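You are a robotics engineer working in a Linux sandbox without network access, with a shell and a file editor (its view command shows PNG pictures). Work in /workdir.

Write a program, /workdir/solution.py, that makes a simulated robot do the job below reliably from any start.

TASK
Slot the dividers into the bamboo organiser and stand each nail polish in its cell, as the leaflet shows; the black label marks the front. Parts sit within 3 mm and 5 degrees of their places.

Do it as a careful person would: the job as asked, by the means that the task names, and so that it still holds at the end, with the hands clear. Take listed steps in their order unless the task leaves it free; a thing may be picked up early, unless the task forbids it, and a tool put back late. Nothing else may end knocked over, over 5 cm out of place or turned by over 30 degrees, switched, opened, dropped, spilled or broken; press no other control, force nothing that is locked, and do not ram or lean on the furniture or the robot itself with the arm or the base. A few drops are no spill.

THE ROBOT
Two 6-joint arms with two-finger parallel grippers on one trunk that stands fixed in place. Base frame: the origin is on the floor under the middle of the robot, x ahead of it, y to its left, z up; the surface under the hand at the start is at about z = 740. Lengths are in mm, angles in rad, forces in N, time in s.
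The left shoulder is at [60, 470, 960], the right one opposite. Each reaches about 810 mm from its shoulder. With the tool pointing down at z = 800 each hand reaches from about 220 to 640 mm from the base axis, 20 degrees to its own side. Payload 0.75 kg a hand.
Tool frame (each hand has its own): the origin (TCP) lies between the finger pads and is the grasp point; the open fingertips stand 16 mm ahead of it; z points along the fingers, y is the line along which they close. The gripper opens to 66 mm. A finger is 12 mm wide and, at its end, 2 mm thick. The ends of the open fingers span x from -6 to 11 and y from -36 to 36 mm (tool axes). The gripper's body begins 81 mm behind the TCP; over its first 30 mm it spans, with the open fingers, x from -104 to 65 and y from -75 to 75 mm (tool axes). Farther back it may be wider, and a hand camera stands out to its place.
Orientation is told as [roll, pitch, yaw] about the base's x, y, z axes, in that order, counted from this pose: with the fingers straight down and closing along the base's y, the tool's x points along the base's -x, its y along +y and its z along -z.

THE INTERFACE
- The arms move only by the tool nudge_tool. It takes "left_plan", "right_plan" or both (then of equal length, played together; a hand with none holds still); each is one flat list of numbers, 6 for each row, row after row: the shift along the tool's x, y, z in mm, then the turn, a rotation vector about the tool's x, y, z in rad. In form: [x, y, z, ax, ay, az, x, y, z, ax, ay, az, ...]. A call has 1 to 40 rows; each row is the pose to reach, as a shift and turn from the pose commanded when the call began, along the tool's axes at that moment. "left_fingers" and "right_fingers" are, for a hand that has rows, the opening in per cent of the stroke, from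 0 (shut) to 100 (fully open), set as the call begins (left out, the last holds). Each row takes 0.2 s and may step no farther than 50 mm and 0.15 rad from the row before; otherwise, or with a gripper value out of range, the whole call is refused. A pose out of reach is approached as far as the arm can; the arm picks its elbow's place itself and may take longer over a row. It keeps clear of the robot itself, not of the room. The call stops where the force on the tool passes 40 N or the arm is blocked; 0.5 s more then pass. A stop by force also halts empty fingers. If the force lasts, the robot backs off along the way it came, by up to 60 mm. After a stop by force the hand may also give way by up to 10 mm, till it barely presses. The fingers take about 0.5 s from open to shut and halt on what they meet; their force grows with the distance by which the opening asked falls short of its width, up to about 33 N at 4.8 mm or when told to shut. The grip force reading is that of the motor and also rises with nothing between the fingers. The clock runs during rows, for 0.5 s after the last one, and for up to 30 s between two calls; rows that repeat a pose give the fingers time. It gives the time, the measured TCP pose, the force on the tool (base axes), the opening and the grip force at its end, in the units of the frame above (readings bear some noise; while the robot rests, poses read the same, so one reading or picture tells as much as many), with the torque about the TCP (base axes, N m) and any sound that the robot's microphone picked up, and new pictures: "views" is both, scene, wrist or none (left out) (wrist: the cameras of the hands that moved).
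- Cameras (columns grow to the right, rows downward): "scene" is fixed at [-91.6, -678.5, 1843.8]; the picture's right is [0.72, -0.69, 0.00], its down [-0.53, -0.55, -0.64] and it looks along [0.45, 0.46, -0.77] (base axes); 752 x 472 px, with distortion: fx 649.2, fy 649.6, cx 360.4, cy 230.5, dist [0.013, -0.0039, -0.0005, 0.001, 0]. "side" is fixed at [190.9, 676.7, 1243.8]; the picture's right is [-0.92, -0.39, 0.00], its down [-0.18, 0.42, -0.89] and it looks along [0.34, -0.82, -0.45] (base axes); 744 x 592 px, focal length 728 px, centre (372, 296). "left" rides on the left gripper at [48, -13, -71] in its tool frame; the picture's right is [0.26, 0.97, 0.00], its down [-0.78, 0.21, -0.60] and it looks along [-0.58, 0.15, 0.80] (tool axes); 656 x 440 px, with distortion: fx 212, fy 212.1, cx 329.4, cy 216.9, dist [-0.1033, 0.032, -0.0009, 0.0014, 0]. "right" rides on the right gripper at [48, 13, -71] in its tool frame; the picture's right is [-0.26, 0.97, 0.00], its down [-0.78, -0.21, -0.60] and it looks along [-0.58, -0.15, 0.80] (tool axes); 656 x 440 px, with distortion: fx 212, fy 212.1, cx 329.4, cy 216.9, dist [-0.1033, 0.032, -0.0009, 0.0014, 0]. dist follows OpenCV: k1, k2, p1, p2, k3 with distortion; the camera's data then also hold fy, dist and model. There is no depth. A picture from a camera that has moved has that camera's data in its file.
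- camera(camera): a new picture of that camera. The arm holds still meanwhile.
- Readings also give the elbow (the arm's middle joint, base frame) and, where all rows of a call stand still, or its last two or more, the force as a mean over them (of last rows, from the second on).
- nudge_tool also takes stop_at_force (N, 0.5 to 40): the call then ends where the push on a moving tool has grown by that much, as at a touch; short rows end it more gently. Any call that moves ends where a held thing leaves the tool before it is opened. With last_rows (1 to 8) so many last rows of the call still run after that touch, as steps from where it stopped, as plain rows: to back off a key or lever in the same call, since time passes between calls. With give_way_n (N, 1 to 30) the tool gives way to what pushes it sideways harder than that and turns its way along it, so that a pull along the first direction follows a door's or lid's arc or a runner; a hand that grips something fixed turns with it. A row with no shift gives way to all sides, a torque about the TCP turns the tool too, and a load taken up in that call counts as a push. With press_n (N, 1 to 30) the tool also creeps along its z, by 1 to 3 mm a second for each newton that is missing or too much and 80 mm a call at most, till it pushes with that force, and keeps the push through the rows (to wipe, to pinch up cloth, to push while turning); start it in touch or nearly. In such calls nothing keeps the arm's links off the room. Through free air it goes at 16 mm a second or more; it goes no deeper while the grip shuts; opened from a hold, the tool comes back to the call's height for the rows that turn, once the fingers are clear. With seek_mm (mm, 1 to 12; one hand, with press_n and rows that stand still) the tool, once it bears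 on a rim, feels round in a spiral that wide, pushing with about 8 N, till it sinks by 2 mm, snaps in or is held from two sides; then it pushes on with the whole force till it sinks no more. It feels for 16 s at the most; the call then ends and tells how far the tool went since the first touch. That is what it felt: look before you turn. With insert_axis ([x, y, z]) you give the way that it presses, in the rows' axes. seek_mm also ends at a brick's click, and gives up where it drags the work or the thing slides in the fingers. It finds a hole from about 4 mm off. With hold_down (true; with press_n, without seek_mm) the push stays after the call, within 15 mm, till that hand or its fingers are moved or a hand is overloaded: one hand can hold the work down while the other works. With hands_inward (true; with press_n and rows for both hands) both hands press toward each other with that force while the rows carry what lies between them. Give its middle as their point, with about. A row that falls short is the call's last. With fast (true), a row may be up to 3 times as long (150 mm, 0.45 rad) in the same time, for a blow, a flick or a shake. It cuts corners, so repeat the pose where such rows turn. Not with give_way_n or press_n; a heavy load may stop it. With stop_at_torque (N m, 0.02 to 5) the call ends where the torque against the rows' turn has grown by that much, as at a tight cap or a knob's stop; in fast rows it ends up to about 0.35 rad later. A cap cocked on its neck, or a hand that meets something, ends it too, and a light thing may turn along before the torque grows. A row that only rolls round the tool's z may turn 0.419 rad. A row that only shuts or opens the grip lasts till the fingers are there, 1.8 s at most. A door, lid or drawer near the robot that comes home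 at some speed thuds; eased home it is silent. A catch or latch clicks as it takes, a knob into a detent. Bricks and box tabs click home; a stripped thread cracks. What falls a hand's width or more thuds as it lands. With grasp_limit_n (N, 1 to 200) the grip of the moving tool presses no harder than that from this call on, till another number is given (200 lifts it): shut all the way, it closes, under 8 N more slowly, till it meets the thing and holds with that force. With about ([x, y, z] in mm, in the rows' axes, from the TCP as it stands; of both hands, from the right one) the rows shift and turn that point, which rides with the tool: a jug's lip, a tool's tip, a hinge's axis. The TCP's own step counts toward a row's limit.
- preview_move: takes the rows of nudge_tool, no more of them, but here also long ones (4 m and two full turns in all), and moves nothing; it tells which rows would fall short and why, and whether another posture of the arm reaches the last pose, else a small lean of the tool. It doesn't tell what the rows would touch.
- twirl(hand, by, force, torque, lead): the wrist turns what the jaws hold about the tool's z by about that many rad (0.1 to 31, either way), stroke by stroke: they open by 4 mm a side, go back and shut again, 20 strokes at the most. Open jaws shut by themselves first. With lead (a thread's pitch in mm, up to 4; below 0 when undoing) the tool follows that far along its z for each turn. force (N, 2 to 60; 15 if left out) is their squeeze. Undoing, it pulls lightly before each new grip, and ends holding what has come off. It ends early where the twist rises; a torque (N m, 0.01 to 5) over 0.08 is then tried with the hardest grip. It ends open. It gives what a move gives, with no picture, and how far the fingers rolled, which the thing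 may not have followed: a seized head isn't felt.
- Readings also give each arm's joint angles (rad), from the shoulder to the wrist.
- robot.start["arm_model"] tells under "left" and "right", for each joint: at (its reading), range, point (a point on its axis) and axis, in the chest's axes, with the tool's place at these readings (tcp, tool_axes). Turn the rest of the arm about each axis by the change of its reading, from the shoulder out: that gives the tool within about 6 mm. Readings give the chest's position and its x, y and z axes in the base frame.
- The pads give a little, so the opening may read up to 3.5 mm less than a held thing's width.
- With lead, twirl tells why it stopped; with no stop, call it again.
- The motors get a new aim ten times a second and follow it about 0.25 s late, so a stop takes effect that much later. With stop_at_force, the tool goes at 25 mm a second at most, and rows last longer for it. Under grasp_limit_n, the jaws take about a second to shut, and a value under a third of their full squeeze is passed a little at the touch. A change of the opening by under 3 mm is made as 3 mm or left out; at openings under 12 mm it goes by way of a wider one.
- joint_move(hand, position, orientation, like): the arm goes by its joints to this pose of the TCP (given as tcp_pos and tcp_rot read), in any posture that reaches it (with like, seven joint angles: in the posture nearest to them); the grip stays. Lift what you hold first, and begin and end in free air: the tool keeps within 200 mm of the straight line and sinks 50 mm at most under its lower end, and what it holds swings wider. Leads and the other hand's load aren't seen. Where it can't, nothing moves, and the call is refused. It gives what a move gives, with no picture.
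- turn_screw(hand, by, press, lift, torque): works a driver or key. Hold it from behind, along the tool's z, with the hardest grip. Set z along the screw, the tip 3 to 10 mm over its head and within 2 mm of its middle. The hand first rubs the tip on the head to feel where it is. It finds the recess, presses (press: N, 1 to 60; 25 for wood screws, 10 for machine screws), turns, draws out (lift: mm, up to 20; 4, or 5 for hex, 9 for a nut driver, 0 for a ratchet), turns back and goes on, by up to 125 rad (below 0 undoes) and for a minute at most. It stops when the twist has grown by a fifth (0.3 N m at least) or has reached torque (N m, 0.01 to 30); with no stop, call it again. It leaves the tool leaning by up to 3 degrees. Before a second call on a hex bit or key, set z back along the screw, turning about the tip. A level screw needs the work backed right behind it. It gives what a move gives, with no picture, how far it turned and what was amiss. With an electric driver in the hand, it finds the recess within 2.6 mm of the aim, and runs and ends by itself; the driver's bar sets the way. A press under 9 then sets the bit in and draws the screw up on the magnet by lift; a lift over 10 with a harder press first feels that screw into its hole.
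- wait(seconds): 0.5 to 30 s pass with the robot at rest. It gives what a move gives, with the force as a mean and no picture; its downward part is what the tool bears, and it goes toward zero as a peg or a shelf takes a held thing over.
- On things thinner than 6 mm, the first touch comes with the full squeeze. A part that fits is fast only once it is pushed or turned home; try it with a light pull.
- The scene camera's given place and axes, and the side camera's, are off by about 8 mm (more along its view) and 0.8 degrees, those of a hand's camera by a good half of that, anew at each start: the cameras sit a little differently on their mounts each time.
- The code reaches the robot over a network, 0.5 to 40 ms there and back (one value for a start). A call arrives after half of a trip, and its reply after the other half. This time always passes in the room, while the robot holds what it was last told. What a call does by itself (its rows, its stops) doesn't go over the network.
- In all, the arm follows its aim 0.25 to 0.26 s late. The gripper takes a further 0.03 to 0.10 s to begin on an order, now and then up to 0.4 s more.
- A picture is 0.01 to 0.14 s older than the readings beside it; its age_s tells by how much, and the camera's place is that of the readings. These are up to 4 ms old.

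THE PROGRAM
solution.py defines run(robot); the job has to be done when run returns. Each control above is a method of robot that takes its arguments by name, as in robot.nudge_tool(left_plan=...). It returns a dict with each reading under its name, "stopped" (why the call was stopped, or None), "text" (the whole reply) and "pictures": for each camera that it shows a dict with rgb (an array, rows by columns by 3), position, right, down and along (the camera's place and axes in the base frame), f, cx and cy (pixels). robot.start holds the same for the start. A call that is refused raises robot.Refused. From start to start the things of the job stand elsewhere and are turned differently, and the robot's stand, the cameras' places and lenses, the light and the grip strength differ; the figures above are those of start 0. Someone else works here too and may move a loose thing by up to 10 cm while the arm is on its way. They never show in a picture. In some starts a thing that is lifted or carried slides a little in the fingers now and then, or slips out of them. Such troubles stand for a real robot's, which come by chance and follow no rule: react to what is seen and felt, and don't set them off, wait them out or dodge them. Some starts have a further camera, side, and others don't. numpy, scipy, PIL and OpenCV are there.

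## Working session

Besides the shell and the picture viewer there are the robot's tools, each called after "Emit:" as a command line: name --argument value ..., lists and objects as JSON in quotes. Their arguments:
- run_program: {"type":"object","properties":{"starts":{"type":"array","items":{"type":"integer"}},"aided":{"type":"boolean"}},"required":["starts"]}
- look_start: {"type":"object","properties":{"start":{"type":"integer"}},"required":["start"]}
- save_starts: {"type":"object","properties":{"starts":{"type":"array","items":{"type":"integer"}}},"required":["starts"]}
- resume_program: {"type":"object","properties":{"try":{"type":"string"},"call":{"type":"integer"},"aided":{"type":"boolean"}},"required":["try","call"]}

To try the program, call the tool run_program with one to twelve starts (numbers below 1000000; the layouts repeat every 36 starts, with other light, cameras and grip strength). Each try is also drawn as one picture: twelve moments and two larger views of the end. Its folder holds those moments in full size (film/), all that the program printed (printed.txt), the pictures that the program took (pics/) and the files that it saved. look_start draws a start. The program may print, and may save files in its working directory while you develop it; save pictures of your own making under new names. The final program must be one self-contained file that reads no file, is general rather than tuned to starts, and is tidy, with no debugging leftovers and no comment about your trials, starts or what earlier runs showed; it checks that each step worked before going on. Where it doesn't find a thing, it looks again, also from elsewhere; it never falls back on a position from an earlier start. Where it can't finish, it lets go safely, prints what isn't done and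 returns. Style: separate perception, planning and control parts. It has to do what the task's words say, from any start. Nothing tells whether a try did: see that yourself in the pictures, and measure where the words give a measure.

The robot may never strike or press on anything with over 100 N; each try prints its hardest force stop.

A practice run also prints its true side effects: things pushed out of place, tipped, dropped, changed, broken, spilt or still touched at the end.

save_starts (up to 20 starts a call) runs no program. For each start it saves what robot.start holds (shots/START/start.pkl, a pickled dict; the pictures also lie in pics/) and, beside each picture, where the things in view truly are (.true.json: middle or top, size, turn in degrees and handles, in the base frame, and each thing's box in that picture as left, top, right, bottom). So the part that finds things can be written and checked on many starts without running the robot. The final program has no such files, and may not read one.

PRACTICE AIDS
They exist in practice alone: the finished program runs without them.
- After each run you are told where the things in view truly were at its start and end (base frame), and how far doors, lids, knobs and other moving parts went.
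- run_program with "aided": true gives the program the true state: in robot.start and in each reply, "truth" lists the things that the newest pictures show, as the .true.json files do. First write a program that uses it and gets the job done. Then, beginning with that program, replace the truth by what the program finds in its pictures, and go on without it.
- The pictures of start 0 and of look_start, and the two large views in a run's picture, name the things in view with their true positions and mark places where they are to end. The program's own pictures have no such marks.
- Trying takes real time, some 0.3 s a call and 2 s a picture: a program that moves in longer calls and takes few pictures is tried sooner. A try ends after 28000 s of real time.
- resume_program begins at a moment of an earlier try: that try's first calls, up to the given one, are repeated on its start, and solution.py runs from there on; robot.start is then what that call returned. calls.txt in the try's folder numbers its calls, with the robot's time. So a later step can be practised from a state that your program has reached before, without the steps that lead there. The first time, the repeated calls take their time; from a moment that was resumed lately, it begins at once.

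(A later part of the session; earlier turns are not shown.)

```bash
cd /workdir && sed -n 95,239p src/20_models.py; sed -n 1,45p src/30_vision.py
```

```text
        outline, rings = Shape(), []
        bearing, distance = np.arctan2(eye[1], eye[0]), np.hypot(eye[0], eye[1])
        normals = unit(np.diff(BOTTLE_PROFILE, axis=0)[:, ::-1] * (1, -1))
        for start, end, (out, up) in zip(BOTTLE_PROFILE[1:-2], BOTTLE_PROFILE[2:-1], normals[1:-1]):
            cosine = (start[0] * out + (start[1] - eye[2]) * up) / (out * distance + 1e-9)
            for side in (-1, 1) if abs(cosine) < 0.95 else ():
                radial = turn(Z, bearing + side * np.arccos(cosine)) @ X
                outline.edge(radial * start[0] + Z * start[1], radial * end[0] + Z * end[1], 0 * Z, radial * out + Z * up, PAINT)
        for (radius, height), below, above in zip(BOTTLE_PROFILE[1:-1], normals, normals[1:]):
            angles = np.arange(0, 2 * np.pi, 1 / radius)
            radial = np.c_[np.cos(angles), np.sin(angles), 0 * angles]
            points, faces = radial * radius + Z * height, [radial * out + Z * up for out, up in (below, above)]
            seen = [((eye - points) * face).sum(1) > 0 for face in faces]
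            keep = (seen[0] != seen[1]) | seen[1] & (height > BOTTLE_HEIGHT - 1) & (unit(eye - Z * height)[2] > 0.3)
            outward = np.where((seen[0] & seen[1])[:, None], radial, unit(faces[0] + faces[1]))
            rings.append(np.c_[points, np.cross(Z, radial), 0 * points, outward, 0 * angles + PAINT][keep])
        return np.vstack([outline.rows] + rings)

    def surface(self):
        heights = np.r_[1, 17, 34, 48:BOTTLE_HEIGHT:9.8]
        return np.array([turn(Z, angle) @ (self.radius(z), 0, z) for z in heights for angle in np.arange(0, 6.2, np.pi / 5)])

    def filling(self, spacing):
        points = lattice((-BODY_RADIUS, -BODY_RADIUS, 0), (BODY_RADIUS, BODY_RADIUS, BOTTLE_HEIGHT), spacing)
        return points[np.hypot(points[:, 0], points[:, 1]) < self.radius(points[:, 2])]

    def hides(self, eye, points):
        way = unit(eye - points)
        nearest = np.clip(((Z * BOTTLE_HEIGHT / 2 - points) * way).sum(1), 40, np.linalg.norm(eye - points, axis=1))
        samples = points[:, None] + way[:, None] * (nearest[:, None] + np.arange(-39, 42, 2.0))[..., None]
        return (np.hypot(samples[..., 0], samples[..., 1]) < self.radius(samples[..., 2])).any(1)


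def between_slots(half, centres, width):
    ends = [-half] + [centre + side * width / 2 for centre in centres for side in (-1, 1)] + [half]
    return list(zip(ends[::2], ends[1::2]))


def grid_lines(count):
    return (np.arange(count) - (count - 1) / 2) * PITCH


def organiser_shape():
    shape = Shape()
    for axis, side in itertools.product((0, 1), (-1, 1)):
        out, along = np.eye(3)[axis] * side, np.eye(3)[1 - axis]
        span = along * ORGANISER_HALF[1 - axis]
        outer, groove, inner = (out * (ORGANISER_HALF[axis] - depth) for depth in (0, WALL, WALL + RIB))
        shape.box(outer - span, groove + span + Z * RIM)
        shape.edge(outer - span + Z * RIM, outer + span + Z * RIM, Z, out, TOP)
        shape.edge(outer - span + Z * 2, outer + span + Z * 2, out, -Z, OUTLINE)
        ribs = between_slots(ORGANISER_HALF[1 - axis] - WALL - RIB, grid_lines(4 - axis), NOTCH_MOUTH)
        for i, (start, end) in enumerate(np.array(ribs)[..., None] * along):
            shape.box(inner + start, groove + end + Z * RIM)
            shape.edge(inner + start + Z * RIM, inner + end + Z * RIM, Z, -out, TOP)
            shape.edge(inner + start + Z * FLOOR, inner + end + Z * FLOOR, -out, -Z, BORDER)
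            if i > 0:
                shape.edge(inner + start + Z * RIM, groove + start + Z * RIM, Z, -along, TOP)
            if i < len(ribs) - 1:
                shape.edge(inner + end + Z * RIM, groove + end + Z * RIM, Z, along, TOP)
    return shape


def divider_shape(kind):
    """Long dividers are notched from above, short ones from below."""
    shape = Shape()
    half, y, height = DIVIDER_HALF[kind], DIVIDER_THICKNESS / 2, DIVIDER_HEIGHT
    upper, lower = (grid_lines(4), []) if kind == "long" else ([], grid_lines(3))
    for notches, top in ((upper, 0), (lower, -height / 2)):
        for start, end in between_slots(half, notches, NOTCH):
            shape.box((start, -y, top - height / 2), (end, y, top))
    for side in (-1, 1):
        for start, end in between_slots(half, upper, NOTCH_MOUTH):
            shape.edge((start, side * y, 0), (end, side * y, 0), Z, side * Y, TOP)
            x = end if side > 0 else start
            shape.edge((x, -y, 0), (x, y, 0), Z, side * X, TOP)
        for start, end in between_slots(half, lower, NOTCH_MOUTH):
            shape.edge((start, side * y, -height), (end, side * y, -height), side * Y, -Z, OUTLINE)
        for way in (-1, 1):
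            corner = (way * half, side * y, 2 - height), (way * half, side * y, 0)
            shape.edge(*corner, side * Y, way * X, CUT)
            shape.edge(*corner, way * X, side * Y, OUTLINE)
            for notches, start in ((upper, -2), (lower, 2 - height)):
                for x in np.add(notches, way * NOTCH / 2):
                    shape.edge((x, side * y, start), (x, side * y, -height / 2), side * Y, -way * X, CUT)
    return shape


def fallen_shape(upright):
    """A divider that may lie any way up shows only its outline and its notches."""
    shape = Shape()
    borders = upright.rows[np.abs(upright.rows[:, 5]) < 0.5]
    shape.boxes, shape.rows = upright.boxes, np.vstack([upright.rows, borders[:, np.r_[0:6, 9:12, 6:9, 12]]])
    shape.rows[shape.rows[:, 12] == TOP, 12] = OUTLINE
    return shape


def joined(parts):
    """One shape from (shape, pose) pairs that are turned by about whole right angles."""
    whole = Shape()
    for shape, place in parts:
        rows = shape.rows.copy()
        rows[:, :12] = (rows[:, :12].reshape(-1, 3) @ place[:3, :3].T).reshape(-1, 12)
        rows[:, :3] += place[:3, 3]
        whole.rows = np.vstack([whole.rows, rows])
        for corners in shape.boxes:
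            whole.box(*apply(place, corners))
    return whole


# One finger in the tool frame, y counted from its inner face: two convex hulls; its outline and its cut-out.
FINGER_HULLS = [np.array(corners, float) for corners in (
    [(8.4, 0, 15.6), (-1.4, 0, 15.5), (8.4, 2.3, 14.8), (20, 27, -42), (22, 3, -42), (-26, 7, -53), (-22, 22, -53)],
    [(31, 3, -51), (31, 26, -51), (24, 26, -42), (32, 28, -59), (28, 28, -67), (-26, 6, -53), (-26, 6, -68),
     (22, 3, -70), (22, 30, -70)])]
FINGER_OUTLINE = [((8.58, 2.25, 14.66), (17.18, 20.85, -28.17), Y), ((-0.59, -0.26, 15.62), (-23.66, 6.15, -47.47), -X),
                  ((8.45, -0.04, 14.72), (-1.32, -0.25, 14.35), Z), ((0.98, 2.21, -6.82), (-16.34, 7.01, -54.76), -X),
                  ((-15.72, 7.22, -56.8), (-4.31, 7.31, -56.81), -Z), ((3.05, 2.32, -6.76), (6.0, 3.88, -22.09), X)]


def finger_shape(opening):
    shape = Shape()
    for side, (start, end, outward) in itertools.product((-1, 1), FINGER_OUTLINE):
        start, end = ((np.array(point) + Y * opening / 2) * (1, side, 1) for point in (start, end))
        shape.edge(start, end, np.zeros(3), outward * (1, side, 1), DARK)
    return shape


def hand_shape(opening):
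    """Generous boxes round the fingers, the gripper's body, its camera and the wrist."""
    shape = Shape()
    for side, (back, front, thickness, high, low) in itertools.product((-1, 1), (
            (-7, 13, 6, 7, 17), (-10, 15, 11, -6, 7), (-14, 18, 16, -18, -6), (-16, 19, 19, -25, -18), (-18, 21, 22, -32, -25),
            (-26, 34, 32, -81, -32))):
        shape.box((back, side * (opening / 2 - 1), high), (front, side * (opening / 2 + thickness), low))
    shape.box((-42, -77, -125), (42, 77, -78))
    shape.box((30, -28, -105), (70, 28, -66))
    shape.box((-122, -28, -160), (-30, 28, -92))
    shape.box((-45, -45, -260), (45, 45, -120))
    return shape


ORGANISER = organiser_shape()
DIVIDERS = {kind: divider_shape(kind) for kind in DIVIDER_HALF}
FALLEN_DIVIDERS = {kind: fallen_shape(shape) for kind, shape in DIVIDERS.items()}
# --------------------------------------------------------------------------------------------------
# Perception, part 1: finding shapes in one picture and fitting them to its edges.
# --------------------------------------------------------------------------------------------------

class View:
    """A picture with its lens, and the part of it that the fingers leave free."""

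    def __init__(self, picture, camera, cast=(1, 1, 1)):
        self.camera, self.place = camera, None
        self.rgb = np.minimum(picture["rgb"] / np.array(cast), 255 / max(cast)).astype(np.float32)
        self.focal = np.array([picture["f"], picture.get("fy", picture["f"])])
        self.centre = np.array([picture["cx"], picture["cy"]])
        self.distortion = np.array(picture.get("dist", np.zeros(5)), float)
        self.free = np.zeros(self.rgb.shape[:2], np.uint8)
        self.free[3:-3, 3:-3] = 1

    def project(self, points):
        depth = np.maximum(points[..., 2], 1e-3)
        x, y = np.clip(points[..., 0] / depth, -20, 20), np.clip(points[..., 1] / depth, -20, 20)
        k1, k2, p1, p2, k3 = self.distortion
        r2 = x * x + y * y
        near = np.minimum(r2, 6.0)
        gain = 1 + near * (k1 + near * (k2 + near * k3))
        return np.stack([x * gain + 2 * p1 * x * y + p2 * (r2 + 2 * x * x),
                         y * gain + p1 * (r2 + 2 * y * y) + 2 * p2 * x * y], -1) * self.focal + self.centre

    def sample(self, pixels, image=None):
        pixels = pixels.astype(np.float32)
        return cv2.remap(self.rgb if image is None else image, pixels[..., 0], pixels[..., 1], cv2.INTER_LINEAR,
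                         borderMode=cv2.BORDER_REPLICATE)

    def is_free(self, pixels):
        height, width = self.free.shape
        return self.free[np.clip(np.round(pixels[..., 1]), 0, height - 1).astype(int),
                         np.clip(np.round(pixels[..., 0]), 0, width - 1).astype(int)] > 0

    def mask_fingers(self, tool, opening, margin=6):
        mask = np.zeros_like(self.free)
        mix = np.linspace(0, 1, 7)[:, None, None, None]
        for side, hull in itertools.product((-1, 1), FINGER_HULLS):
            corners = apply(tool, (hull + Y * opening / 2) * (1, side, 1))
            points = (corners[:, None] * mix + corners[None] * (1 - mix)).reshape(-1, 3)
            pixels = np.clip(self.project(points[points[:, 2] > 3]), -3000, 3000)
            cv2.fillConvexPoly(mask, cv2.convexHull(pixels.astype(np.int32)), 1)
        self.free[cv2.dilate(mask, np.ones((2 * margin + 1,) * 2, np.uint8)) > 0] = 0
```

```bash
cd /workdir && cat src/40_estimate.py src/50_scene.py
```

```text
# --------------------------------------------------------------------------------------------------
# Perception, part 2: one Kalman filter over the arms' errors, the cameras' mounts and the parts' poses.
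# --------------------------------------------------------------------------------------------------

class Frame:
    """A pose within a parent frame, with six error terms: a twist along its own axes."""

    def __init__(self, parent, local, terms):
        self.parent, self.local, self.terms = parent, local, terms

    def effect(self, place):
        return adjoint(place)

    def correct(self, error):
        self.local = self.local @ twist_pose(error)


class ArmFrame(Frame):
    """The end of an arm, whose six error terms are offsets of the joints' readings."""

    def __init__(self, chain, terms):
        super().__init__(None, np.eye(4), terms)
        self.chain, self.offsets = chain, np.zeros(6)

    def read(self, angles):
        self.angles = angles
        self.local, self.twists = self.chain.forward(angles + self.offsets)

    def effect(self, place):
        return self.twists

    def correct(self, error):
        self.offsets = self.offsets + error
        self.read(self.angles)


class Estimate:
    """A tree of named frames with the joint covariance of their errors."""

    def __init__(self):
        self.frames, self.covariance = {}, np.zeros((0, 0))

    def _terms(self, name, covariance):
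        if name in self.frames:
            terms = self.frames[name].terms
        else:
            terms = slice(len(self.covariance), len(self.covariance) + 6)
            self.covariance = np.pad(self.covariance, (0, 6))
        self.covariance[terms], self.covariance[:, terms] = 0, 0
        self.covariance[terms, terms] = covariance
        return terms

    def put(self, name, parent, local, covariance):
        self.frames[name] = Frame(parent, local, self._terms(name, covariance))

    def put_arm(self, name, chain, covariance):
        self.frames[name] = ArmFrame(chain, self._terms(name, covariance))

    def loosen(self, name, covariance):
        terms = self.frames[name].terms
        self.covariance[terms, terms] += covariance

    def fade(self, name, keep, covariance):
        """Lets a frame's error relax toward zero with this covariance, keeping a part of it."""
        frame = self.frames[name]
        frame.local = twist_pose(pose_twist(frame.local) * keep)
        self.covariance[frame.terms] *= keep
        self.covariance[:, frame.terms] *= keep
        self.loosen(name, covariance * (1 - keep ** 2))

    def _locate(self, name):
        if name is None:
            return np.eye(4), np.zeros((6, len(self.covariance)))
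        frame = self.frames[name]
        place, jacobian = self._locate(frame.parent)
        place = place @ frame.local
        jacobian[:, frame.terms] += frame.effect(place)
        return place, jacobian

    def relation(self, name, within):
        """A frame's pose within another, and how the error terms move it there."""
        (place, jacobian), (base, base_jacobian) = self._locate(name), self._locate(within)
        return inverse(base) @ place, adjoint(inverse(base)) @ (jacobian - base_jacobian)

    def pose(self, name, within=None):
        return self.relation(name, within)[0]

    def predict(self, name, within):
        place, jacobian = self.relation(name, within)
        return place, jacobian @ self.covariance @ jacobian.T

    def learn(self, name, within, fit):
        total = np.zeros(len(self.covariance))
        for _ in range(3):
            place, jacobian = self.relation(name, within)
            effect = fit.matrix @ jacobian
            gain = np.linalg.solve(effect @ self.covariance @ effect.T + np.eye(6), effect @ self.covariance).T
            error = gain @ (fit.target - fit.matrix @ pose_twist(place @ inverse(fit.pose)) + effect @ total)
            for frame in self.frames.values():
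                frame.correct((error - total)[frame.terms])
            total = error
        self.covariance -= gain @ effect @ self.covariance
        self.covariance = (self.covariance + self.covariance.T) / 2
# --------------------------------------------------------------------------------------------------
# Perception, part 3: what stands where. Things are frames in the estimate that have a shape.
# --------------------------------------------------------------------------------------------------

SIDES = ("left", "right")
JOINT_OFFSETS = np.diag(np.array([0.025, 0.015, 0.015, 0.045, 0.025, 0.05]) ** 2)
WOBBLE = spread(0.7, 0.15)


def level_spread(shift, degrees):
    return spread((shift, shift, 0.2), (0.05, 0.05, degrees))


def pivot_spread(fingers, shift, degrees):
    """The covariance of a held thing that slides between the pads and pivots about them."""
    effect = adjoint(fingers @ pose(PAD_MIDDLE))
    return effect @ spread((shift, 0.1, shift), (0.3, degrees, 0.3)) @ effect.T


def told_tool(reply, side):
    rotation = Rotation.from_euler("xyz", reply[f"{side}_tcp_rot"]).as_matrix()
    return pose(reply[f"{side}_tcp_pos"], rotation @ DOWNWARD)


def told_camera(picture):
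    axes = np.array([picture["right"], picture["down"], picture["along"]]).T
    return pose(picture["position"], Rotation.from_matrix(axes).as_matrix())


class Scene(Estimate):
    def __init__(self, start):
        super().__init__()
        self.chains, self.casts, self.angles, self.opening, self.shapes, self.lost = {}, {}, {}, {}, {}, set()
        self.put("table", None, pose((0, 0, TABLE)), spread((0, 0, 2), 0.05))
        chest = pose(start["chest position"], np.array(start["chest axes"]).T)
        for side in SIDES:
            self.chains[side] = Chain(start["arm_model"][side], chest)
            self.put_arm(f"{side} arm", self.chains[side], JOINT_OFFSETS)
            self.put(f"{side} tool", f"{side} arm", np.eye(4), WOBBLE)
            self.put(f"{side} fingers", f"{side} tool", np.eye(4), spread(0.2, 0.15))
            mount = inverse(told_tool(start, side)) @ told_camera(start["pictures"][side])
            self.put(f"{side} camera", f"{side} tool", mount, spread((3.5, 3.5, 6.5), 0.4))
            view = View(start["pictures"][side], f"{side} camera")
            view.mask_fingers(inverse(mount), start[f"{side}_gripper_width"])
            self.casts[side] = view.colour_cast()
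        self.read(start)

    def read(self, reply):
        """Takes over the joints' and the grippers' readings."""
        for side in SIDES:
            angles = self.chains[side].refine(np.array(reply[f"{side}_joint angles"])[Chain.JOINTS], reply[f"{side}_tcp_pos"])
            travel = np.abs(angles - self.angles.get(side, angles)).max()
            if travel > 0.002:
                self.fade(f"{side} tool", 0.85 * np.exp(-travel / 0.3), WOBBLE)
            self.angles[side], self.opening[side] = angles, reply[f"{side}_gripper_width"]
            self.frames[f"{side} arm"].read(angles)

    def view(self, picture, side):
        """A hand camera's picture made ready for fitting; empty fingers in it tell how the camera sits on the hand."""
        view = View(picture, f"{side} camera", self.casts[side])
        if not self.held(side) and self.opening[side] > 15:
            fit = Fit(view, finger_shape(self.opening[side]), *self.predict(f"{side} fingers", view.camera), [])
            if fit.share > 0.75:
                self.learn(f"{side} fingers", view.camera, fit)
        view.mask_fingers(self.pose(f"{side} tool", view.camera), self.opening[side])
        view.place = self.pose(view.camera)
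        return view

    # What is where

    def knows(self, name):
        return name in self.frames and bool(self.members(name))

    def parent(self, name):
        return self.frames[name].parent

    def held(self, side):
        return next((name for name in self.shapes if self.parent(name) == f"{side} fingers"), None)

    def is_upright(self, name):
        return self.pose(name)[2, 2] > 0.94

    def others(self, *names):
        """The things whose poses are known, but for these."""
        return [other for other in self.shapes if other not in names and other not in self.lost]

    def members(self, name):
        """The things whose edges are fitted together under this name."""
        carried = [other for other in SLOTS if other in self.shapes and self.parent(other) == name and self.is_upright(other)]
        return carried + [name] * (name in self.shapes)

    def shape(self, name):
        members = self.members(name)
        if members != [name]:
            return joined([(self.shapes[member], self.pose(member, name)) for member in members])
        return FALLEN_DIVIDERS[DIVIDER_KINDS[name]] if name in SLOTS and not self.is_upright(name) else self.shapes[name]

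    def obstacles(self, but):
        """Points on all things that stand about, but for one."""
        return np.vstack([apply(self.pose(name), self.shapes[name].surface()) for name in self.others(but)]
                         + [apply(self.pose("rack"), RACK_POSTS)])

    def outline(self, name):
        """The rectangle that a thing covers on the table."""
        if name == "rack":
            return rectangle(self.pose(name), RACK_HALF)
        points = apply(self.pose(name), self.shapes[name].surface())[:, :2]
        return cv2.boxPoints(cv2.minAreaRect(points.astype(np.float32))).astype(float)

    def support(self, name, where):
        """What carries a thing at this pose along, if it moves."""
        for holder, half in (("organiser", ORGANISER_HALF), ("rack", RACK_HALF)) if name in PARTS else ():
            if holder in self.frames and (np.abs(apply(inverse(self.pose(holder)) @ where, middle_of(name))[:2]) < half).all():
                return holder
        return "table"

    def place(self, name, parent, where, covariance):
        """Puts a thing at a pose in the base frame, to move with the parent from now on."""
        self.put(name, parent, inverse(self.pose(parent)) @ where, covariance)

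    def lose(self, name):
        """Gives up a part's pose, but for where it was last."""
        self.place(name, "table", self.pose(name), spread(10, 3))
        self.lost.add(name)

    def pinch(self, side, name, covariance):
        """Hands a part over to shut fingers, which have turned it square to their pads and centred it."""
        local = self.pose(name, f"{side} fingers")
        if name in CELLS:
            pivot, across = Z * CAP_MIDDLE, unit(Y - local[:3, 2] * local[1, 2])
        elif self.opening[side] > DIVIDER_HEIGHT / 2:
            pivot, across = middle_of(name), local[:3, 2] * np.sign(local[1, 2])
        else:
            local = nearest_half_turn(local, pose(rotation=DOWNWARD))
            pivot, across = -Z * DIVIDER_HEIGHT, local[:3, 1] * np.sign(local[1, 1])
        local = turn_about(apply(local, pivot), unit(np.cross(across, Y)), np.arccos(min(across[1], 1))) @ local
        self.put(name, f"{side} fingers", shifted(local, -Y * apply(local, pivot)[1]), covariance)

    # What the pictures show

    def fit(self, view, name):
        others = [(self.shapes[other], self.pose(other, view.camera)) for other in self.others(*self.members(name))]
        others += [(hand_shape(self.opening[side]), self.pose(f"{side} tool", view.camera))
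                   for side in SIDES if view.camera != f"{side} camera"]
        guess, covariance = self.predict(name, view.camera)
        return Fit(view, self.shape(name), guess, 1.5 * covariance, others)

    def take_in(self, view, name, fit):
        self.learn(name, view.camera, fit)
        view.place = self.pose(view.camera)

    def track(self, view, name):
        """Refines a thing's pose: True if it is seen there, False if it is not, None if it is out of view."""
        fit = self.fit(view, name)
        if fit.in_view < 15:
            return None
        if fit.share < 0.55:
            return False
        self.take_in(view, name, fit)
        return True

    def locate(self, views, name):
        """Like track, for several pictures; but the organiser and the rack are also searched for in them."""
        seen = [self.track(view, name) for view in views]
        if True in seen or False not in seen:
            return True in seen or None
        return name not in PARTS and any(self.find(view, name) for view in views)

    def find(self, view, name, suspected=None):
        """Searches a picture for a thing and puts it at the guess that fits best; if none does, all stays as it was."""
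        new, before = not self.knows(name), (dict(self.frames), dict(self.shapes), self.covariance.copy())
        if new:
            self._introduce(name)
        best = None
        for where, covariance in self._guesses(view, name, new) + self._variants(name, suspected):
            self.place(name, self.support(name, where), where, covariance)
            fit = self.fit(view, name)
            if fit.share > 0.6 and fit.count >= (15 if name in CELLS else 30 if name in SLOTS else 80):
                best = max(best or (0,), (fit.count * fit.share, where, covariance, fit), key=lambda option: option[0])
        if best is None:
            self.frames, self.shapes, self.covariance = before
            return False
        _, where, covariance, fit = best
        slack = 0 if name in SLOTS else spread((60, 60, 0), (0, 0, 0 if name in CELLS else 20))
        self.place(name, self.support(name, where), where, covariance + slack * (where[2, 2] > 0.999))
        self.take_in(view, name, fit)
        self.lost.discard(name)
        return True

    def _introduce(self, name):
        self.put(name, "table", np.eye(4), np.zeros((6, 6)))
        if name == "rack":
            for divider, kind in DIVIDER_KINDS.items():
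                self.put(divider, "rack", RACK_PLACES[divider], spread((0.7, 0.4, 0.2), (0.5, 0.1, 0.2)))
                self.shapes[divider] = DIVIDERS[kind]
        else:
            self.shapes[name] = BottleShape(name) if name in CELLS else ORGANISER

    def _guesses(self, view, name, new):
        """Poses, with covariances, at which a thing may stand upright: a divider does so in its lane or its slot."""
        if name in SLOTS:
            return [(self.pose("rack") @ RACK_PLACES[name], spread((12, 0.7, 1), (1, 1, 0.5))),
                    (self.pose("organiser") @ SLOTS[name], spread((2, 1.5, 10), (1, 4, 0.7)))]
        if name in CELLS:
            taken = [self.pose(other) for other in self.others(name) if other in CELLS]
            return [(where, spread((10, 10, 2), (0.3, 0.3, 0))) for where in propose_bottles(view, name)
                    if all(distance(where, other, 0) > 28 for other in taken)]
        last = self.pose(name)
        return [(nearest_half_turn(where, last), level_spread(14, 5)) for where in propose_wood(view, self.shape(name))
                if new or name == "organiser" or distance(where, last, 0) < 140]

    @staticmethod
    def _variants(name, where):
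        """Poses, with covariances, that a rough pose of a part may stand for."""
        if where is None:
            return []
        if name in SLOTS:
            return [(where @ turn_about(middle_of(name), X, angle), spread((5, 3, 3), (9, 1.5, 1.5))) for angle in (0, np.pi)]
        upright = pose(apply(where, middle_of(name)) - middle_of(name)), spread((5, 5, 3), (0.3, 0.3, 0))
        return [upright] * int(where[2, 2] > 0.9) + [(where, spread(4, (7, 7, 0)))]

    def suspect(self, views, name, near):
        """Where, by pictures from several sides, a lost part seems to stand or lie; or None."""
        known = np.vstack([apply(self.pose(other), self.shapes[other].filling(3.0)) for other in self.others(name)])
        return propose_dropped(views, self.shapes[name], name if name in CELLS else "bamboo", known, near)

    def label_side(self, view):
        """1 if by this picture the label is on the organiser's front wall, -1 if on its back wall; 0 if it cannot tell."""
        place = self.pose("organiser", view.camera)
        eye = inverse(place)[:3, 3]
        side = -int(np.sign(eye[0]))
        wall = -side * ORGANISER_HALF[0] * X
        pixels = view.project(apply(place, [[wall + (0, way * y, z) for way in (-1, 1) for y in stretch for z in (24, 30, 36)]
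                                            for stretch in ((4, 11, 18), (48, 56, 64))]))
        if -side * unit(eye - wall)[0] < 0.2 or not view.is_free(pixels).all():
            return 0
        middle, beside = np.median(view.sample(pixels) @ (1, 0, -1), axis=1)
        return 0 if beside < 10 else side if middle < 0.5 * beside else -side
```

```bash
cd /workdir && cat src/60_planning.py src/65_places.py
```

```text
# --------------------------------------------------------------------------------------------------
# Planning, part 1: grips. A part is best taken so that it can go straight to its place. One that has
# fallen is taken as it can be, and set down where it can be taken better.
# --------------------------------------------------------------------------------------------------

Grip = collections.namedtuple("Grip", "tool opening width")

TILTS = np.radians([10, 15, 20, 25, 30, 34, 38, 42])
DIVIDER_TILTS = TILTS[:6]
TURNS = np.array([flat_pose(0, 0, 0, angle) for angle in np.radians(np.arange(0, 360, 10))])
TURNING_COSTS = 30 * np.minimum(np.abs(wrap(np.radians(np.arange(0, 360, 10)))), 0.5)
EASY_REACH, DETOUR = 18.0, 90.0
DIVIDER_LIFT, BOTTLE_LIFT = 62.0, BOTTLE_HEIGHT + 20
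STAND_FRONT, STAND_TOP = 188.0, 845.0
HAND_CORNERS = np.array([(x, side * y, z) for x, y, z in ((67, 28, -71), (40, 75, -81), (-40, 75, -81), (-115, 25, -95))
                         for side in (-1, 1)], float)
WALL_OPENING, DIVIDER_OPENING, EDGE_OPENING, BOTTLE_OPENING, BOTTLE_RELEASE = 38.0, 19.0, 56.0, 44.0, 32.0


def heading(chain, points):
    return np.arctan2(points[..., 1] - chain.shoulder[1], points[..., 0] - chain.shoulder[0])


def askew(chain, tools):
    """How far the tool is turned from facing away from the shoulder."""
    return np.abs(wrap(np.arctan2(-tools[..., 0, 1], tools[..., 1, 1]) - heading(chain, tools[..., :3, 3])))


def tilt_of(held):
    """The tool's tilt when it holds an upright part at this pose in the part's frame."""
    return np.arctan2(-held[..., 2, 0], -held[..., 2, 2])


def backed(tool, way):
    """The tool drawn back, as nearly upward as can be without moving its fingers sideways."""
    return shifted(tool, way * unit(Z - tool[:3, 1] * tool[2, 1]))


def strain(chain, tools, lift):
    """The overreach with the tool at these poses or lifted from them; infinite on the robot's stand."""
    lifted = tools + pose(Z * lift) - np.eye(4)
    corners = (tools[..., None, :3, :3] @ HAND_CORNERS[:, :, None])[..., 0] + tools[..., None, :3, 3]
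    on_stand = ((corners[..., 0] < STAND_FRONT) & (corners[..., 2] < STAND_TOP)).any(-1)
    return np.where(on_stand, np.inf, np.maximum(chain.overreach(tools), chain.overreach(lifted)))


def effort(overreach, tilt=0.0):
    """A cost that prefers an upright tool and a bent arm."""
    return np.where(overreach > 0, np.inf, np.degrees(np.abs(tilt)) + 1.2 * np.maximum(overreach + EASY_REACH, 0))


def crowding(grip, obstacles):
    """A cost of how deep some points lie in the hand, with 3 mm to spare, as its fingers open or shut."""
    local = apply(inverse(grip.tool), obstacles)
    boxes = np.vstack([hand_shape(opening).boxes for opening in np.linspace(grip.width, grip.opening, 3)])
    local = local[(np.abs(local[:, 1]) < 81) & (np.abs(local[:, 0] + 26) < 100) & (local[:, 2] < 21)][:, None]
    depth = np.minimum(local - boxes[:, 0], boxes[:, 1] - local).min(-1).max(initial=-3) + 3
    return 5 * depth + 3 * max(depth - 5, 0) ** 2


def lowest_point(grip):
    """The height of the open fingers' lowest point, or of the hand's less some room to spare."""
    fingers = np.vstack([(hull + Y * grip.opening / 2) * (1, side, 1) for hull in FINGER_HULLS for side in (-1, 1)])
    return min(apply(grip.tool, fingers)[:, 2].min(), apply(grip.tool, HAND_CORNERS)[:, 2].min() - 20)


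def cheapest(chain, options, obstacles, floor):
    """Of some (cost, grip) pairs, the grip that is best when crowding is counted in; or None."""
    least, best = np.inf, None
    for cost, grip in sorted(options, key=lambda option: option[0]):
        if cost >= least:
            break
        if lowest_point(grip) > floor:
            cost += crowding(grip, obstacles)
            if cost < least and chain.is_easy(grip.tool):
                least, best = cost, grip
    return best


def top_grip(along, tilt, depth):
    """The tool's pose for holding a top edge that runs along x, the fingers centred on a point of it."""
    return tool_pose((along + (5 + depth) * np.sin(tilt), 0, -depth), 0, tilt)


def best_hold(kind, tilt):
    """Dividers are held deep, and midway between two notches, so that the fingers end up inside cells."""
    return (0 if kind == "long" else -PITCH / 2), tilt, (15 if tilt < 0.48 else 10)


def serves(kind, held):
    """Whether a divider that is held so can go into its slot, the fingers passing those that it crosses."""
    tilt = tilt_of(held)
    along = np.abs(held[..., 0, 3] - (5 - held[..., 2, 3]) * np.sin(tilt))
    placed = along < PITCH + 5 if kind == "long" else np.abs(along - PITCH / 2) < 9
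    return placed & (held[..., 1, 1] > 0.9) & (tilt > -0.05) & (tilt < 0.65)


def facing_away(chain, place):
    """A divider's pose or the same turned end for end, whichever points away from the shoulder."""
    return nearest_half_turn(place, flat_pose(0, 0, 0, heading(chain, place[:3, 3])))


def face_grips(chain, kind, place, slot):
    """Grips on a divider's faces, with their costs. The shutting fingers right a leaning one about its bottom edge."""
    end, holds, costs = DIVIDER_HALF[kind] - 10, [], []
    for along, tilt, depth in itertools.product(np.unique(np.clip(grid_lines(21) / 2, -end, end)),
                                                (-0.26, 0, *DIVIDER_TILTS, 0.8), (15, 10, 5)):
        best_along, _, deepest = best_hold(kind, tilt)
        if depth <= deepest:
            holds.append(top_grip(along, tilt, depth))
            costs.append(abs(along - best_along) / 1.2 + 5 * (deepest - depth) + 200 * max(0.17 - tilt, 0))
    holds, lean = np.array(holds), np.arctan2(place[2, 1], place[2, 2])
    in_slot = np.where(serves(kind, holds), strain(chain, slot @ holds, DIVIDER_LIFT), np.inf)
    for hand_lean, facing in itertools.product(np.radians([0, 15, 30, 45]), (np.eye(4), HALF_TURN)):
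        if -0.13 < abs(lean) - hand_lean < 0.86:
            slant = lean - np.copysign(hand_lean, lean)
            tools = place @ turn_about(-Z * DIVIDER_HEIGHT, X, -slant) @ pose(-10 * np.sin(slant) * Y) @ facing @ holds
            here = strain(chain, tools, DIVIDER_LIFT)
            efforts = np.minimum(effort(np.maximum(here, in_slot), tilt_of(holds)), DETOUR + effort(here, tilt_of(holds)))
            for tool, cost in zip(tools, costs + efforts + 6 * askew(chain, tools) + 40 * abs(slant) + 20 * hand_lean):
                yield cost, Grip(tool, DIVIDER_OPENING + 62 * abs(np.sin(slant)), DIVIDER_THICKNESS)


def edge_grips(chain, kind, place):
    """Grips across the long edges of a divider that lies about flat, with their costs."""
    flat = place @ pose(-Z * DIVIDER_HEIGHT / 2, turn(X, -np.copysign(np.pi / 2, place[2, 1])))
    alongs = grid_lines(3 if kind == "long" else 4)
    for facing, along, tilt in itertools.product((np.eye(4), HALF_TURN), alongs, np.radians(np.arange(-24, 37, 12))):
        tool = flat @ facing @ tool_pose((along, 0, 5 * abs(np.sin(tilt)) - 3.5), 0, tilt) @ pose((-3.5, 0, -15.6))
        if flat[2, 2] > 0.8:
            cost = 2 * DETOUR + effort(strain(chain, tool, DIVIDER_LIFT), tilt) + abs(along) / 2 + 6 * askew(chain, tool)
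            yield cost, Grip(tool, EDGE_OPENING, DIVIDER_HEIGHT)


def entry_pose(kind, inset, near, far):
    """A divider in its slot's frame: drawn back by inset from the near wall, its ends this high over the rim."""
    half = DIVIDER_HALF[kind]
    return pose((inset - half, 0, near), turn(Y, (near - far) / (2 * half))) @ pose((half, 0, DIVIDER_HEIGHT))


def cap_grip(tilt, yaw=0.0, cap=Z * CAP_MIDDLE):
    """The tool's pose with the pads on the middle of a bottle's cap."""
    return tool_pose(cap, yaw, tilt) @ pose(-PAD_MIDDLE)


def cell_costs(chain, tools, obstacles):
    """The cost of standing a bottle in its cell with the tool at each of these poses."""
    costs = effort(strain(chain, tools, BOTTLE_LIFT)) + np.where(askew(chain, tools) < 1.2, 6 * askew(chain, tools), np.inf)
    for index in np.flatnonzero(np.isfinite(costs)):
        costs[index] += crowding(Grip(tools[index], BOTTLE_RELEASE, 2 * CAP_RADIUS), obstacles)
    return costs


def standing_grips(chain, place, cell, obstacles):
    """Grips on a standing bottle, with their costs; the best ones let it stand in its cell turned as it is now."""
    for tilt in (*TILTS[2:], 0.9, 1.05, 1.2):
        tools, in_cell = place @ TURNS @ cap_grip(tilt), cell_costs(chain, cell @ TURNS @ cap_grip(tilt), obstacles)
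        costs = effort(strain(chain, tools, BOTTLE_LIFT), tilt) + 6 * askew(chain, tools)
        for index, (tool, cost) in enumerate(zip(tools, costs)):
            onward = (in_cell + np.roll(TURNING_COSTS, index)).min() if tilt <= TILTS[-1] else np.inf
            yield cost + min(onward, DETOUR), Grip(tool, BOTTLE_OPENING, 2 * CAP_RADIUS)


def lying_grips(chain, place):
    """Grips on a fallen bottle's cap, with their costs; the best ones let the hand stand it up."""
    for half_turns, tilt in itertools.product((0, 1), np.radians(np.arange(-50, 66, 5))):
        tool = cap_grip(tilt, np.arctan2(place[1, 2], place[0, 2]) + half_turns * np.pi, apply(place, Z * CAP_MIDDLE))
        upright = tilt_of(inverse(place) @ tool)
        if abs(upright) < 2.0:
            cost = effort(strain(chain, tool, BOTTLE_LIFT), tilt / 2) + 6 * askew(chain, tool) + 40 * abs(upright - 0.2)
            yield cost + DETOUR * (not -0.9 < upright < 1.3), Grip(tool, BOTTLE_OPENING, 2 * CAP_RADIUS)


def plan_grip(scene, chain, name):
    """The best grip on a part, however it stands or lies; or None."""
    place, goal, obstacles = scene.pose(name), scene.pose("organiser") @ PARTS[name], scene.obstacles(name)
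    if name in SLOTS:
        kind = DIVIDER_KINDS[name]
        options = [*face_grips(chain, kind, place, facing_away(chain, goal)), *edge_grips(chain, kind, place)]
    else:
        options = standing_grips(chain, place, goal, obstacles) if scene.is_upright(name) else lying_grips(chain, place)
    floor = min(TABLE + FLOOR + 1, apply(place, scene.shapes[name].surface())[:, 2].min() - 2.5)
    return cheapest(chain, options, obstacles, floor)


def plan_turn(scene, chain, colour):
    """The turn with which the held bottle is best stood in its cell, or None if it is not held fit for that."""
    held = scene.pose("right tool", colour)
    costs = TURNING_COSTS + cell_costs(chain, scene.pose("organiser") @ CELLS[colour] @ TURNS @ held, scene.obstacles(colour))
    return TURNS[costs.argmin()] if costs.min() < DETOUR and -0.2 < tilt_of(held) < 0.95 else None


def clearance(places, half, outlines):
    """The gap between a rectangle at each of these poses and the nearest of some convex outlines or the stand."""
    local = np.c_[rectangle(np.eye(4), half), np.zeros(4), np.ones(4)]
    corners = (places[..., None, :2, :] @ local[:, :, None])[..., 0]
    gaps = [corners[..., 0].min(-1) - STAND_FRONT + 22]
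    for outline in outlines:
        normals = np.broadcast_to(unit((np.roll(outline, 1, 0) - outline)[:, ::-1] * (1, -1)), places.shape[:-2] + outline.shape)
        axes = np.concatenate([places[..., :2, :2], np.swapaxes(normals, -1, -2)], -1)
        own, other = corners @ axes, outline @ axes
        gaps.append(np.maximum(own.min(-2) - other.max(-2), other.min(-2) - own.max(-2)).max(-1))
    return np.min(gaps, axis=0)


def table_rests(chain, name, held, points, outlines):
    """Poses of a held part on free spots of the table, with their costs: upright, else lying, else as it hangs."""
    span = np.vstack(outlines)[:, 1]
    spots = np.array([flat_pose(x, y, TABLE, heading(chain, np.array([x, y])) + yaw) for x in range(280, 500, 35)
                      for y in np.arange(span.min() - 70, span.max() + 70, 35) for yaw in np.linspace(-1.2, 1.2, 7)])
    room = clearance(spots, (40 if name in CELLS else DIVIDER_HALF[DIVIDER_KINDS[name]], 40), outlines)
    spots, room = spots[room > 15], room[room > 15]
    costs = np.abs(np.linalg.norm(spots[:, :2, 3] - chain.shoulder[:2], axis=1) - 380) / 10 + np.maximum(50 - room, 0) / 2
    tilts = {0.2: 3 * DETOUR, tilt_of(held): 0} if abs(held[2, 1]) < 0.5 else {0.0: 3 * DETOUR}
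    if name in CELLS:
        tilts[tilt_of(held) - np.copysign(np.pi / 2, tilt_of(held))] = 2 * DETOUR
    for tilt, extra in tilts.items():
        place = tool_pose((0, 0, 0), 0, tilt) @ inverse(held)
        place = shifted(place, -np.r_[apply(place, middle_of(name))[:2], apply(place, points)[:, 2].min()])
        yield from zip(costs + extra, spots @ place)


def rim_rest(organiser, held):
    """A divider held by its edges, laid flat across the organiser so that a finger can get under its top edge."""
    up = -np.sign(held[1, 2]) * Z
    lying = pose((0, 97, RIM + DIVIDER_THICKNESS / 2), np.array([np.cross(up, Y), up, Y]).T)
    return nearest_half_turn(organiser, np.eye(4)) @ lying


def plan_rest(scene, side, outlines):
    """The pose at which to set the held part down, or None."""
    chain, name, width = scene.chains[side], scene.held(side), scene.opening[side]
    held = scene.pose(f"{side} tool", name)
    rests = list(table_rests(chain, name, held, scene.shapes[name].surface(), outlines))
    if name in SLOTS and width > DIVIDER_HEIGHT / 2:
        rests.append((0, rim_rest(scene.pose("organiser"), held)))
    tools = np.array([place @ held for _, place in rests]).reshape(-1, 4, 4)
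    costs = [cost for cost, _ in rests] + effort(strain(chain, tools, DIVIDER_LIFT)) + 6 * askew(chain, tools)
    grip = cheapest(chain, [(cost, Grip(tool, width + 16, width)) for cost, tool in zip(costs, tools)], scene.obstacles(name), TABLE - 3)
    return None if grip is None else grip.tool @ inverse(held)
# --------------------------------------------------------------------------------------------------
# Planning, part 2: where the organiser has to stand for the left hand to reach all its slots and the
# right hand all its cells, how it gets there, and where the cameras look from.
# --------------------------------------------------------------------------------------------------

MOST_EFFORT = 48.0
LOOKOUTS = ((500, 230, 1030, 0.0, 0.2), (540, 340, 990, -0.3, 0.1), (350, 170, 1000, -0.2, 0.5), (330, 180, 1030, 0.0, 0.0),
            (380, 420, 1030, 0.3, 0.1))


def wall_grips(side):
    """The tool's poses, in the organiser's frame, for holding either side wall; the least tilted first."""
    return [facing @ pose((0, (1 if side == "left" else -1) * (ORGANISER_HALF[1] - 6), RIM)) @ top_grip(x, tilt, 4)
            for tilt in TILTS for x in (-0.5 * PITCH, 0.5 * PITCH, -1.5 * PITCH) for facing in (np.eye(4), HALF_TURN)]


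def wall_costs(chain, side, places):
    """The effort of each wall grip (first axis) with the organiser at each pose."""
    costs = []
    for grip in wall_grips(side):
        tools = places @ grip
        outward = np.where(tools[..., 0, 0] < 0, 0, np.inf)
        costs.append(effort(strain(chain, tools, 30), tilt_of(grip)) + outward)
    return np.array(costs)


def plan_wall_grips(chains, path):
    """A grip for each hand that serves for as much of the path as can be, and how many poses that is."""
    costs = {side: np.maximum.accumulate(wall_costs(chains[side], side, path), axis=1) for side in SIDES}
    count = min(np.isfinite(costs[side]).sum(1).max() for side in SIDES)
    return {side: wall_grips(side)[costs[side][:, count - 1].argmin()] for side in SIDES}, count


def divider_strain(chain, places, kind, tilt):
    """The strain of holding a divider at these poses, with the tool facing away from the shoulder."""
    away = ((places[..., :2, 3] - chain.shoulder[:2]) * places[..., :2, 0]).sum(-1) >= 0
    return strain(chain, np.where(away[..., None, None], places, places @ HALF_TURN) @ top_grip(*best_hold(kind, tilt)), DIVIDER_LIFT)


def bottle_strain(chain, feet, tilt):
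    """The strain of holding a bottle at these feet, or carrying it over them, with the tool facing away from the shoulder."""
    out, _, up = apply(cap_grip(tilt), chain.wrist)
    radius = np.linalg.norm(feet[..., :2] - chain.shoulder[:2], axis=-1) + out
    return np.maximum(*[chain.excess(radius, feet[..., 2] + lift + up - chain.shoulder[2]) for lift in (0, BOTTLE_LIFT)])


def stage_efforts(chains, places, stage):
    """The least effort of putting in each part of a stage (first axis) with the organiser at each pose."""
    if stage == "bottles":
        strains = [[bottle_strain(chains["right"], (places @ cell)[..., :3, 3], tilt) for tilt in TILTS] for cell in CELLS.values()]
    else:
        strains = [[divider_strain(chains["left"], places @ slot, stage, tilt) for tilt in DIVIDER_TILTS]
                   for name, slot in SLOTS.items() if DIVIDER_KINDS[name] == stage]
    return np.array([np.min([effort(s, tilt) for s, tilt in zip(by_tilt, TILTS)], axis=0) for by_tilt in strains])


class SlideMap:
    """The poses to which both hands can slide the organiser past some outlines, and the best ways there."""

    GRID = np.arange(296, 700, 8.0), np.arange(-256, 200, 8.0), np.radians(np.arange(-70, 41, 5))
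    SCALE = np.array([1, 1, 130])

    def __init__(self, chains, start, outlines):
        self.chains, self.height = chains, start[2, 3]
        self.facing = np.eye(4) if start[0, 0] > 0 else HALF_TURN
        cells = np.vstack([self._cell(start), list(itertools.product(*self.GRID))])
        places = np.tile(pose(Z * self.height), (len(cells), 1, 1))
        places[:, :2, 3], places[:, :3, :3] = cells[:, :2], Rotation.from_rotvec(np.outer(cells[:, 2], Z)).as_matrix()
        room = clearance(places, ORGANISER_HALF, outlines)
        free = room > min(4, room[0] - 4)
        for side in SIDES:
            free[free] = np.isfinite(wall_costs(chains[side], side, places[free])).any(0)
        free[0] = True
        self.cells, self.places, self.room = cells[free], places[free] @ self.facing, room[free]
        first, second = cKDTree(self.cells * self.SCALE).query_pairs(18.5, output_type="ndarray").T
        length = np.linalg.norm((self.cells[first] - self.cells[second]) * self.SCALE, axis=1) + 0.01
        tightness = np.maximum(18 - np.minimum(self.room[first], self.room[second]), 0)
        graph = coo_matrix((length * (1 + (tightness / 8) ** 2), (first, second)), (len(self.cells),) * 2)
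        self.travel, self.previous = dijkstra(graph, directed=False, indices=0, return_predecessors=True)

    def _cell(self, place):
        return np.r_[place[:2, 3], yaw_of(place @ self.facing)]

    def path(self, goal):
        """Poses from the start to the goal, or as near to it as the organiser gets."""
        misses = np.linalg.norm((self.cells - self._cell(goal)) * self.SCALE, axis=1)
        index = np.where(np.isfinite(self.travel), misses, np.inf).argmin()
        cells = [self._cell(goal)] if misses[index] < 12 else []
        while index >= 0:
            cells.insert(0, self.cells[index])
            index = self.previous[index]
        cells = np.array(cells)
        for _ in range(3):
            cells[1:-1] = (cells[:-2] + cells[1:-1] + cells[2:]) / 3
        return np.array([flat_pose(x, y, self.height, yaw) @ self.facing for x, y, yaw in cells])

    def workplace(self, stages):
        """The pose that suits the first stage and as many after it as can be, or None."""
        usable = np.isfinite(self.travel) & (self.room > 7)
        places = self.places[usable]
        travel = (self.travel[usable] / 25 + np.maximum(15 - self.room[usable], 0)
                  + 5 * np.abs(self.cells[usable, 2] - self.cells[0, 2]))
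        by_stage = [stage_efforts(self.chains, places, stage) for stage in stages]
        for count in range(len(stages), 0, -1):
            efforts = np.concatenate(by_stage[:count])
            costs = np.where(efforts.max(0) < MOST_EFFORT - 8, (efforts.max(0) + efforts.mean(0)) / 2 + travel, np.inf)
            if np.isfinite(costs).any():
                return places[costs.argmin()]
        return None


def lookout_pose(side, x, y, z, yaw, tilt):
    sign = 1 if side == "left" else -1
    return tool_pose((x, sign * y, z), sign * yaw, tilt)


def viewpoints(chain, point):
    """Poses of the tool for its camera to look down at a point from the left, from the right and from straight behind."""
    yaw, found = heading(chain, point), []
    for roll in (-0.4, 0.4, 0.0):
        tools = (turn_about(point, turn(Z, yaw) @ X, roll) @ tool_pose(point, yaw, tilt) @ pose((10, 0, -220))
                 for tilt in (0.2, 0.05, 0.4, -0.15, 0.6, 0.8))
        found += itertools.islice((tool for tool in tools if chain.overreach(tool) < -10 and chain.is_easy(tool)), 1)
    return found


def watching_pose(chain, point, line=None):
    """The tool's pose for the free hand's camera to look at a point from its own side, and well across a line there; or None."""
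    options = []
    for degrees, away, tilt in itertools.product(range(50, 161, 10), (300, 250), (55, 40, 25)):
        yaw = -np.sign(chain.shoulder[1]) * np.radians(degrees)
        eye = point + turn(Z, yaw) @ (-away, 0, 0.57 * away)
        tool = tool_pose(eye, yaw, np.radians(tilt)) @ pose((-48, 0, 71))
        cramped = (max(chain.overreach(tool) + 15, 0) + max(eye[0] - 620, 0)
                   + max(270 - np.linalg.norm(apply(tool, chain.wrist) - chain.shoulder), 0))
        lengthwise = 0 if line is None else max(0.64 - abs(line @ turn(Z, yaw) @ Y), 0)
        options.append((abs(degrees - 110) / 10 - away / 25 - tilt / 10 + cramped + 40 * lengthwise, tool))
    return next((tool for _, tool in sorted(options, key=lambda option: option[0]) if chain.posture(tool) is not None), None)
```

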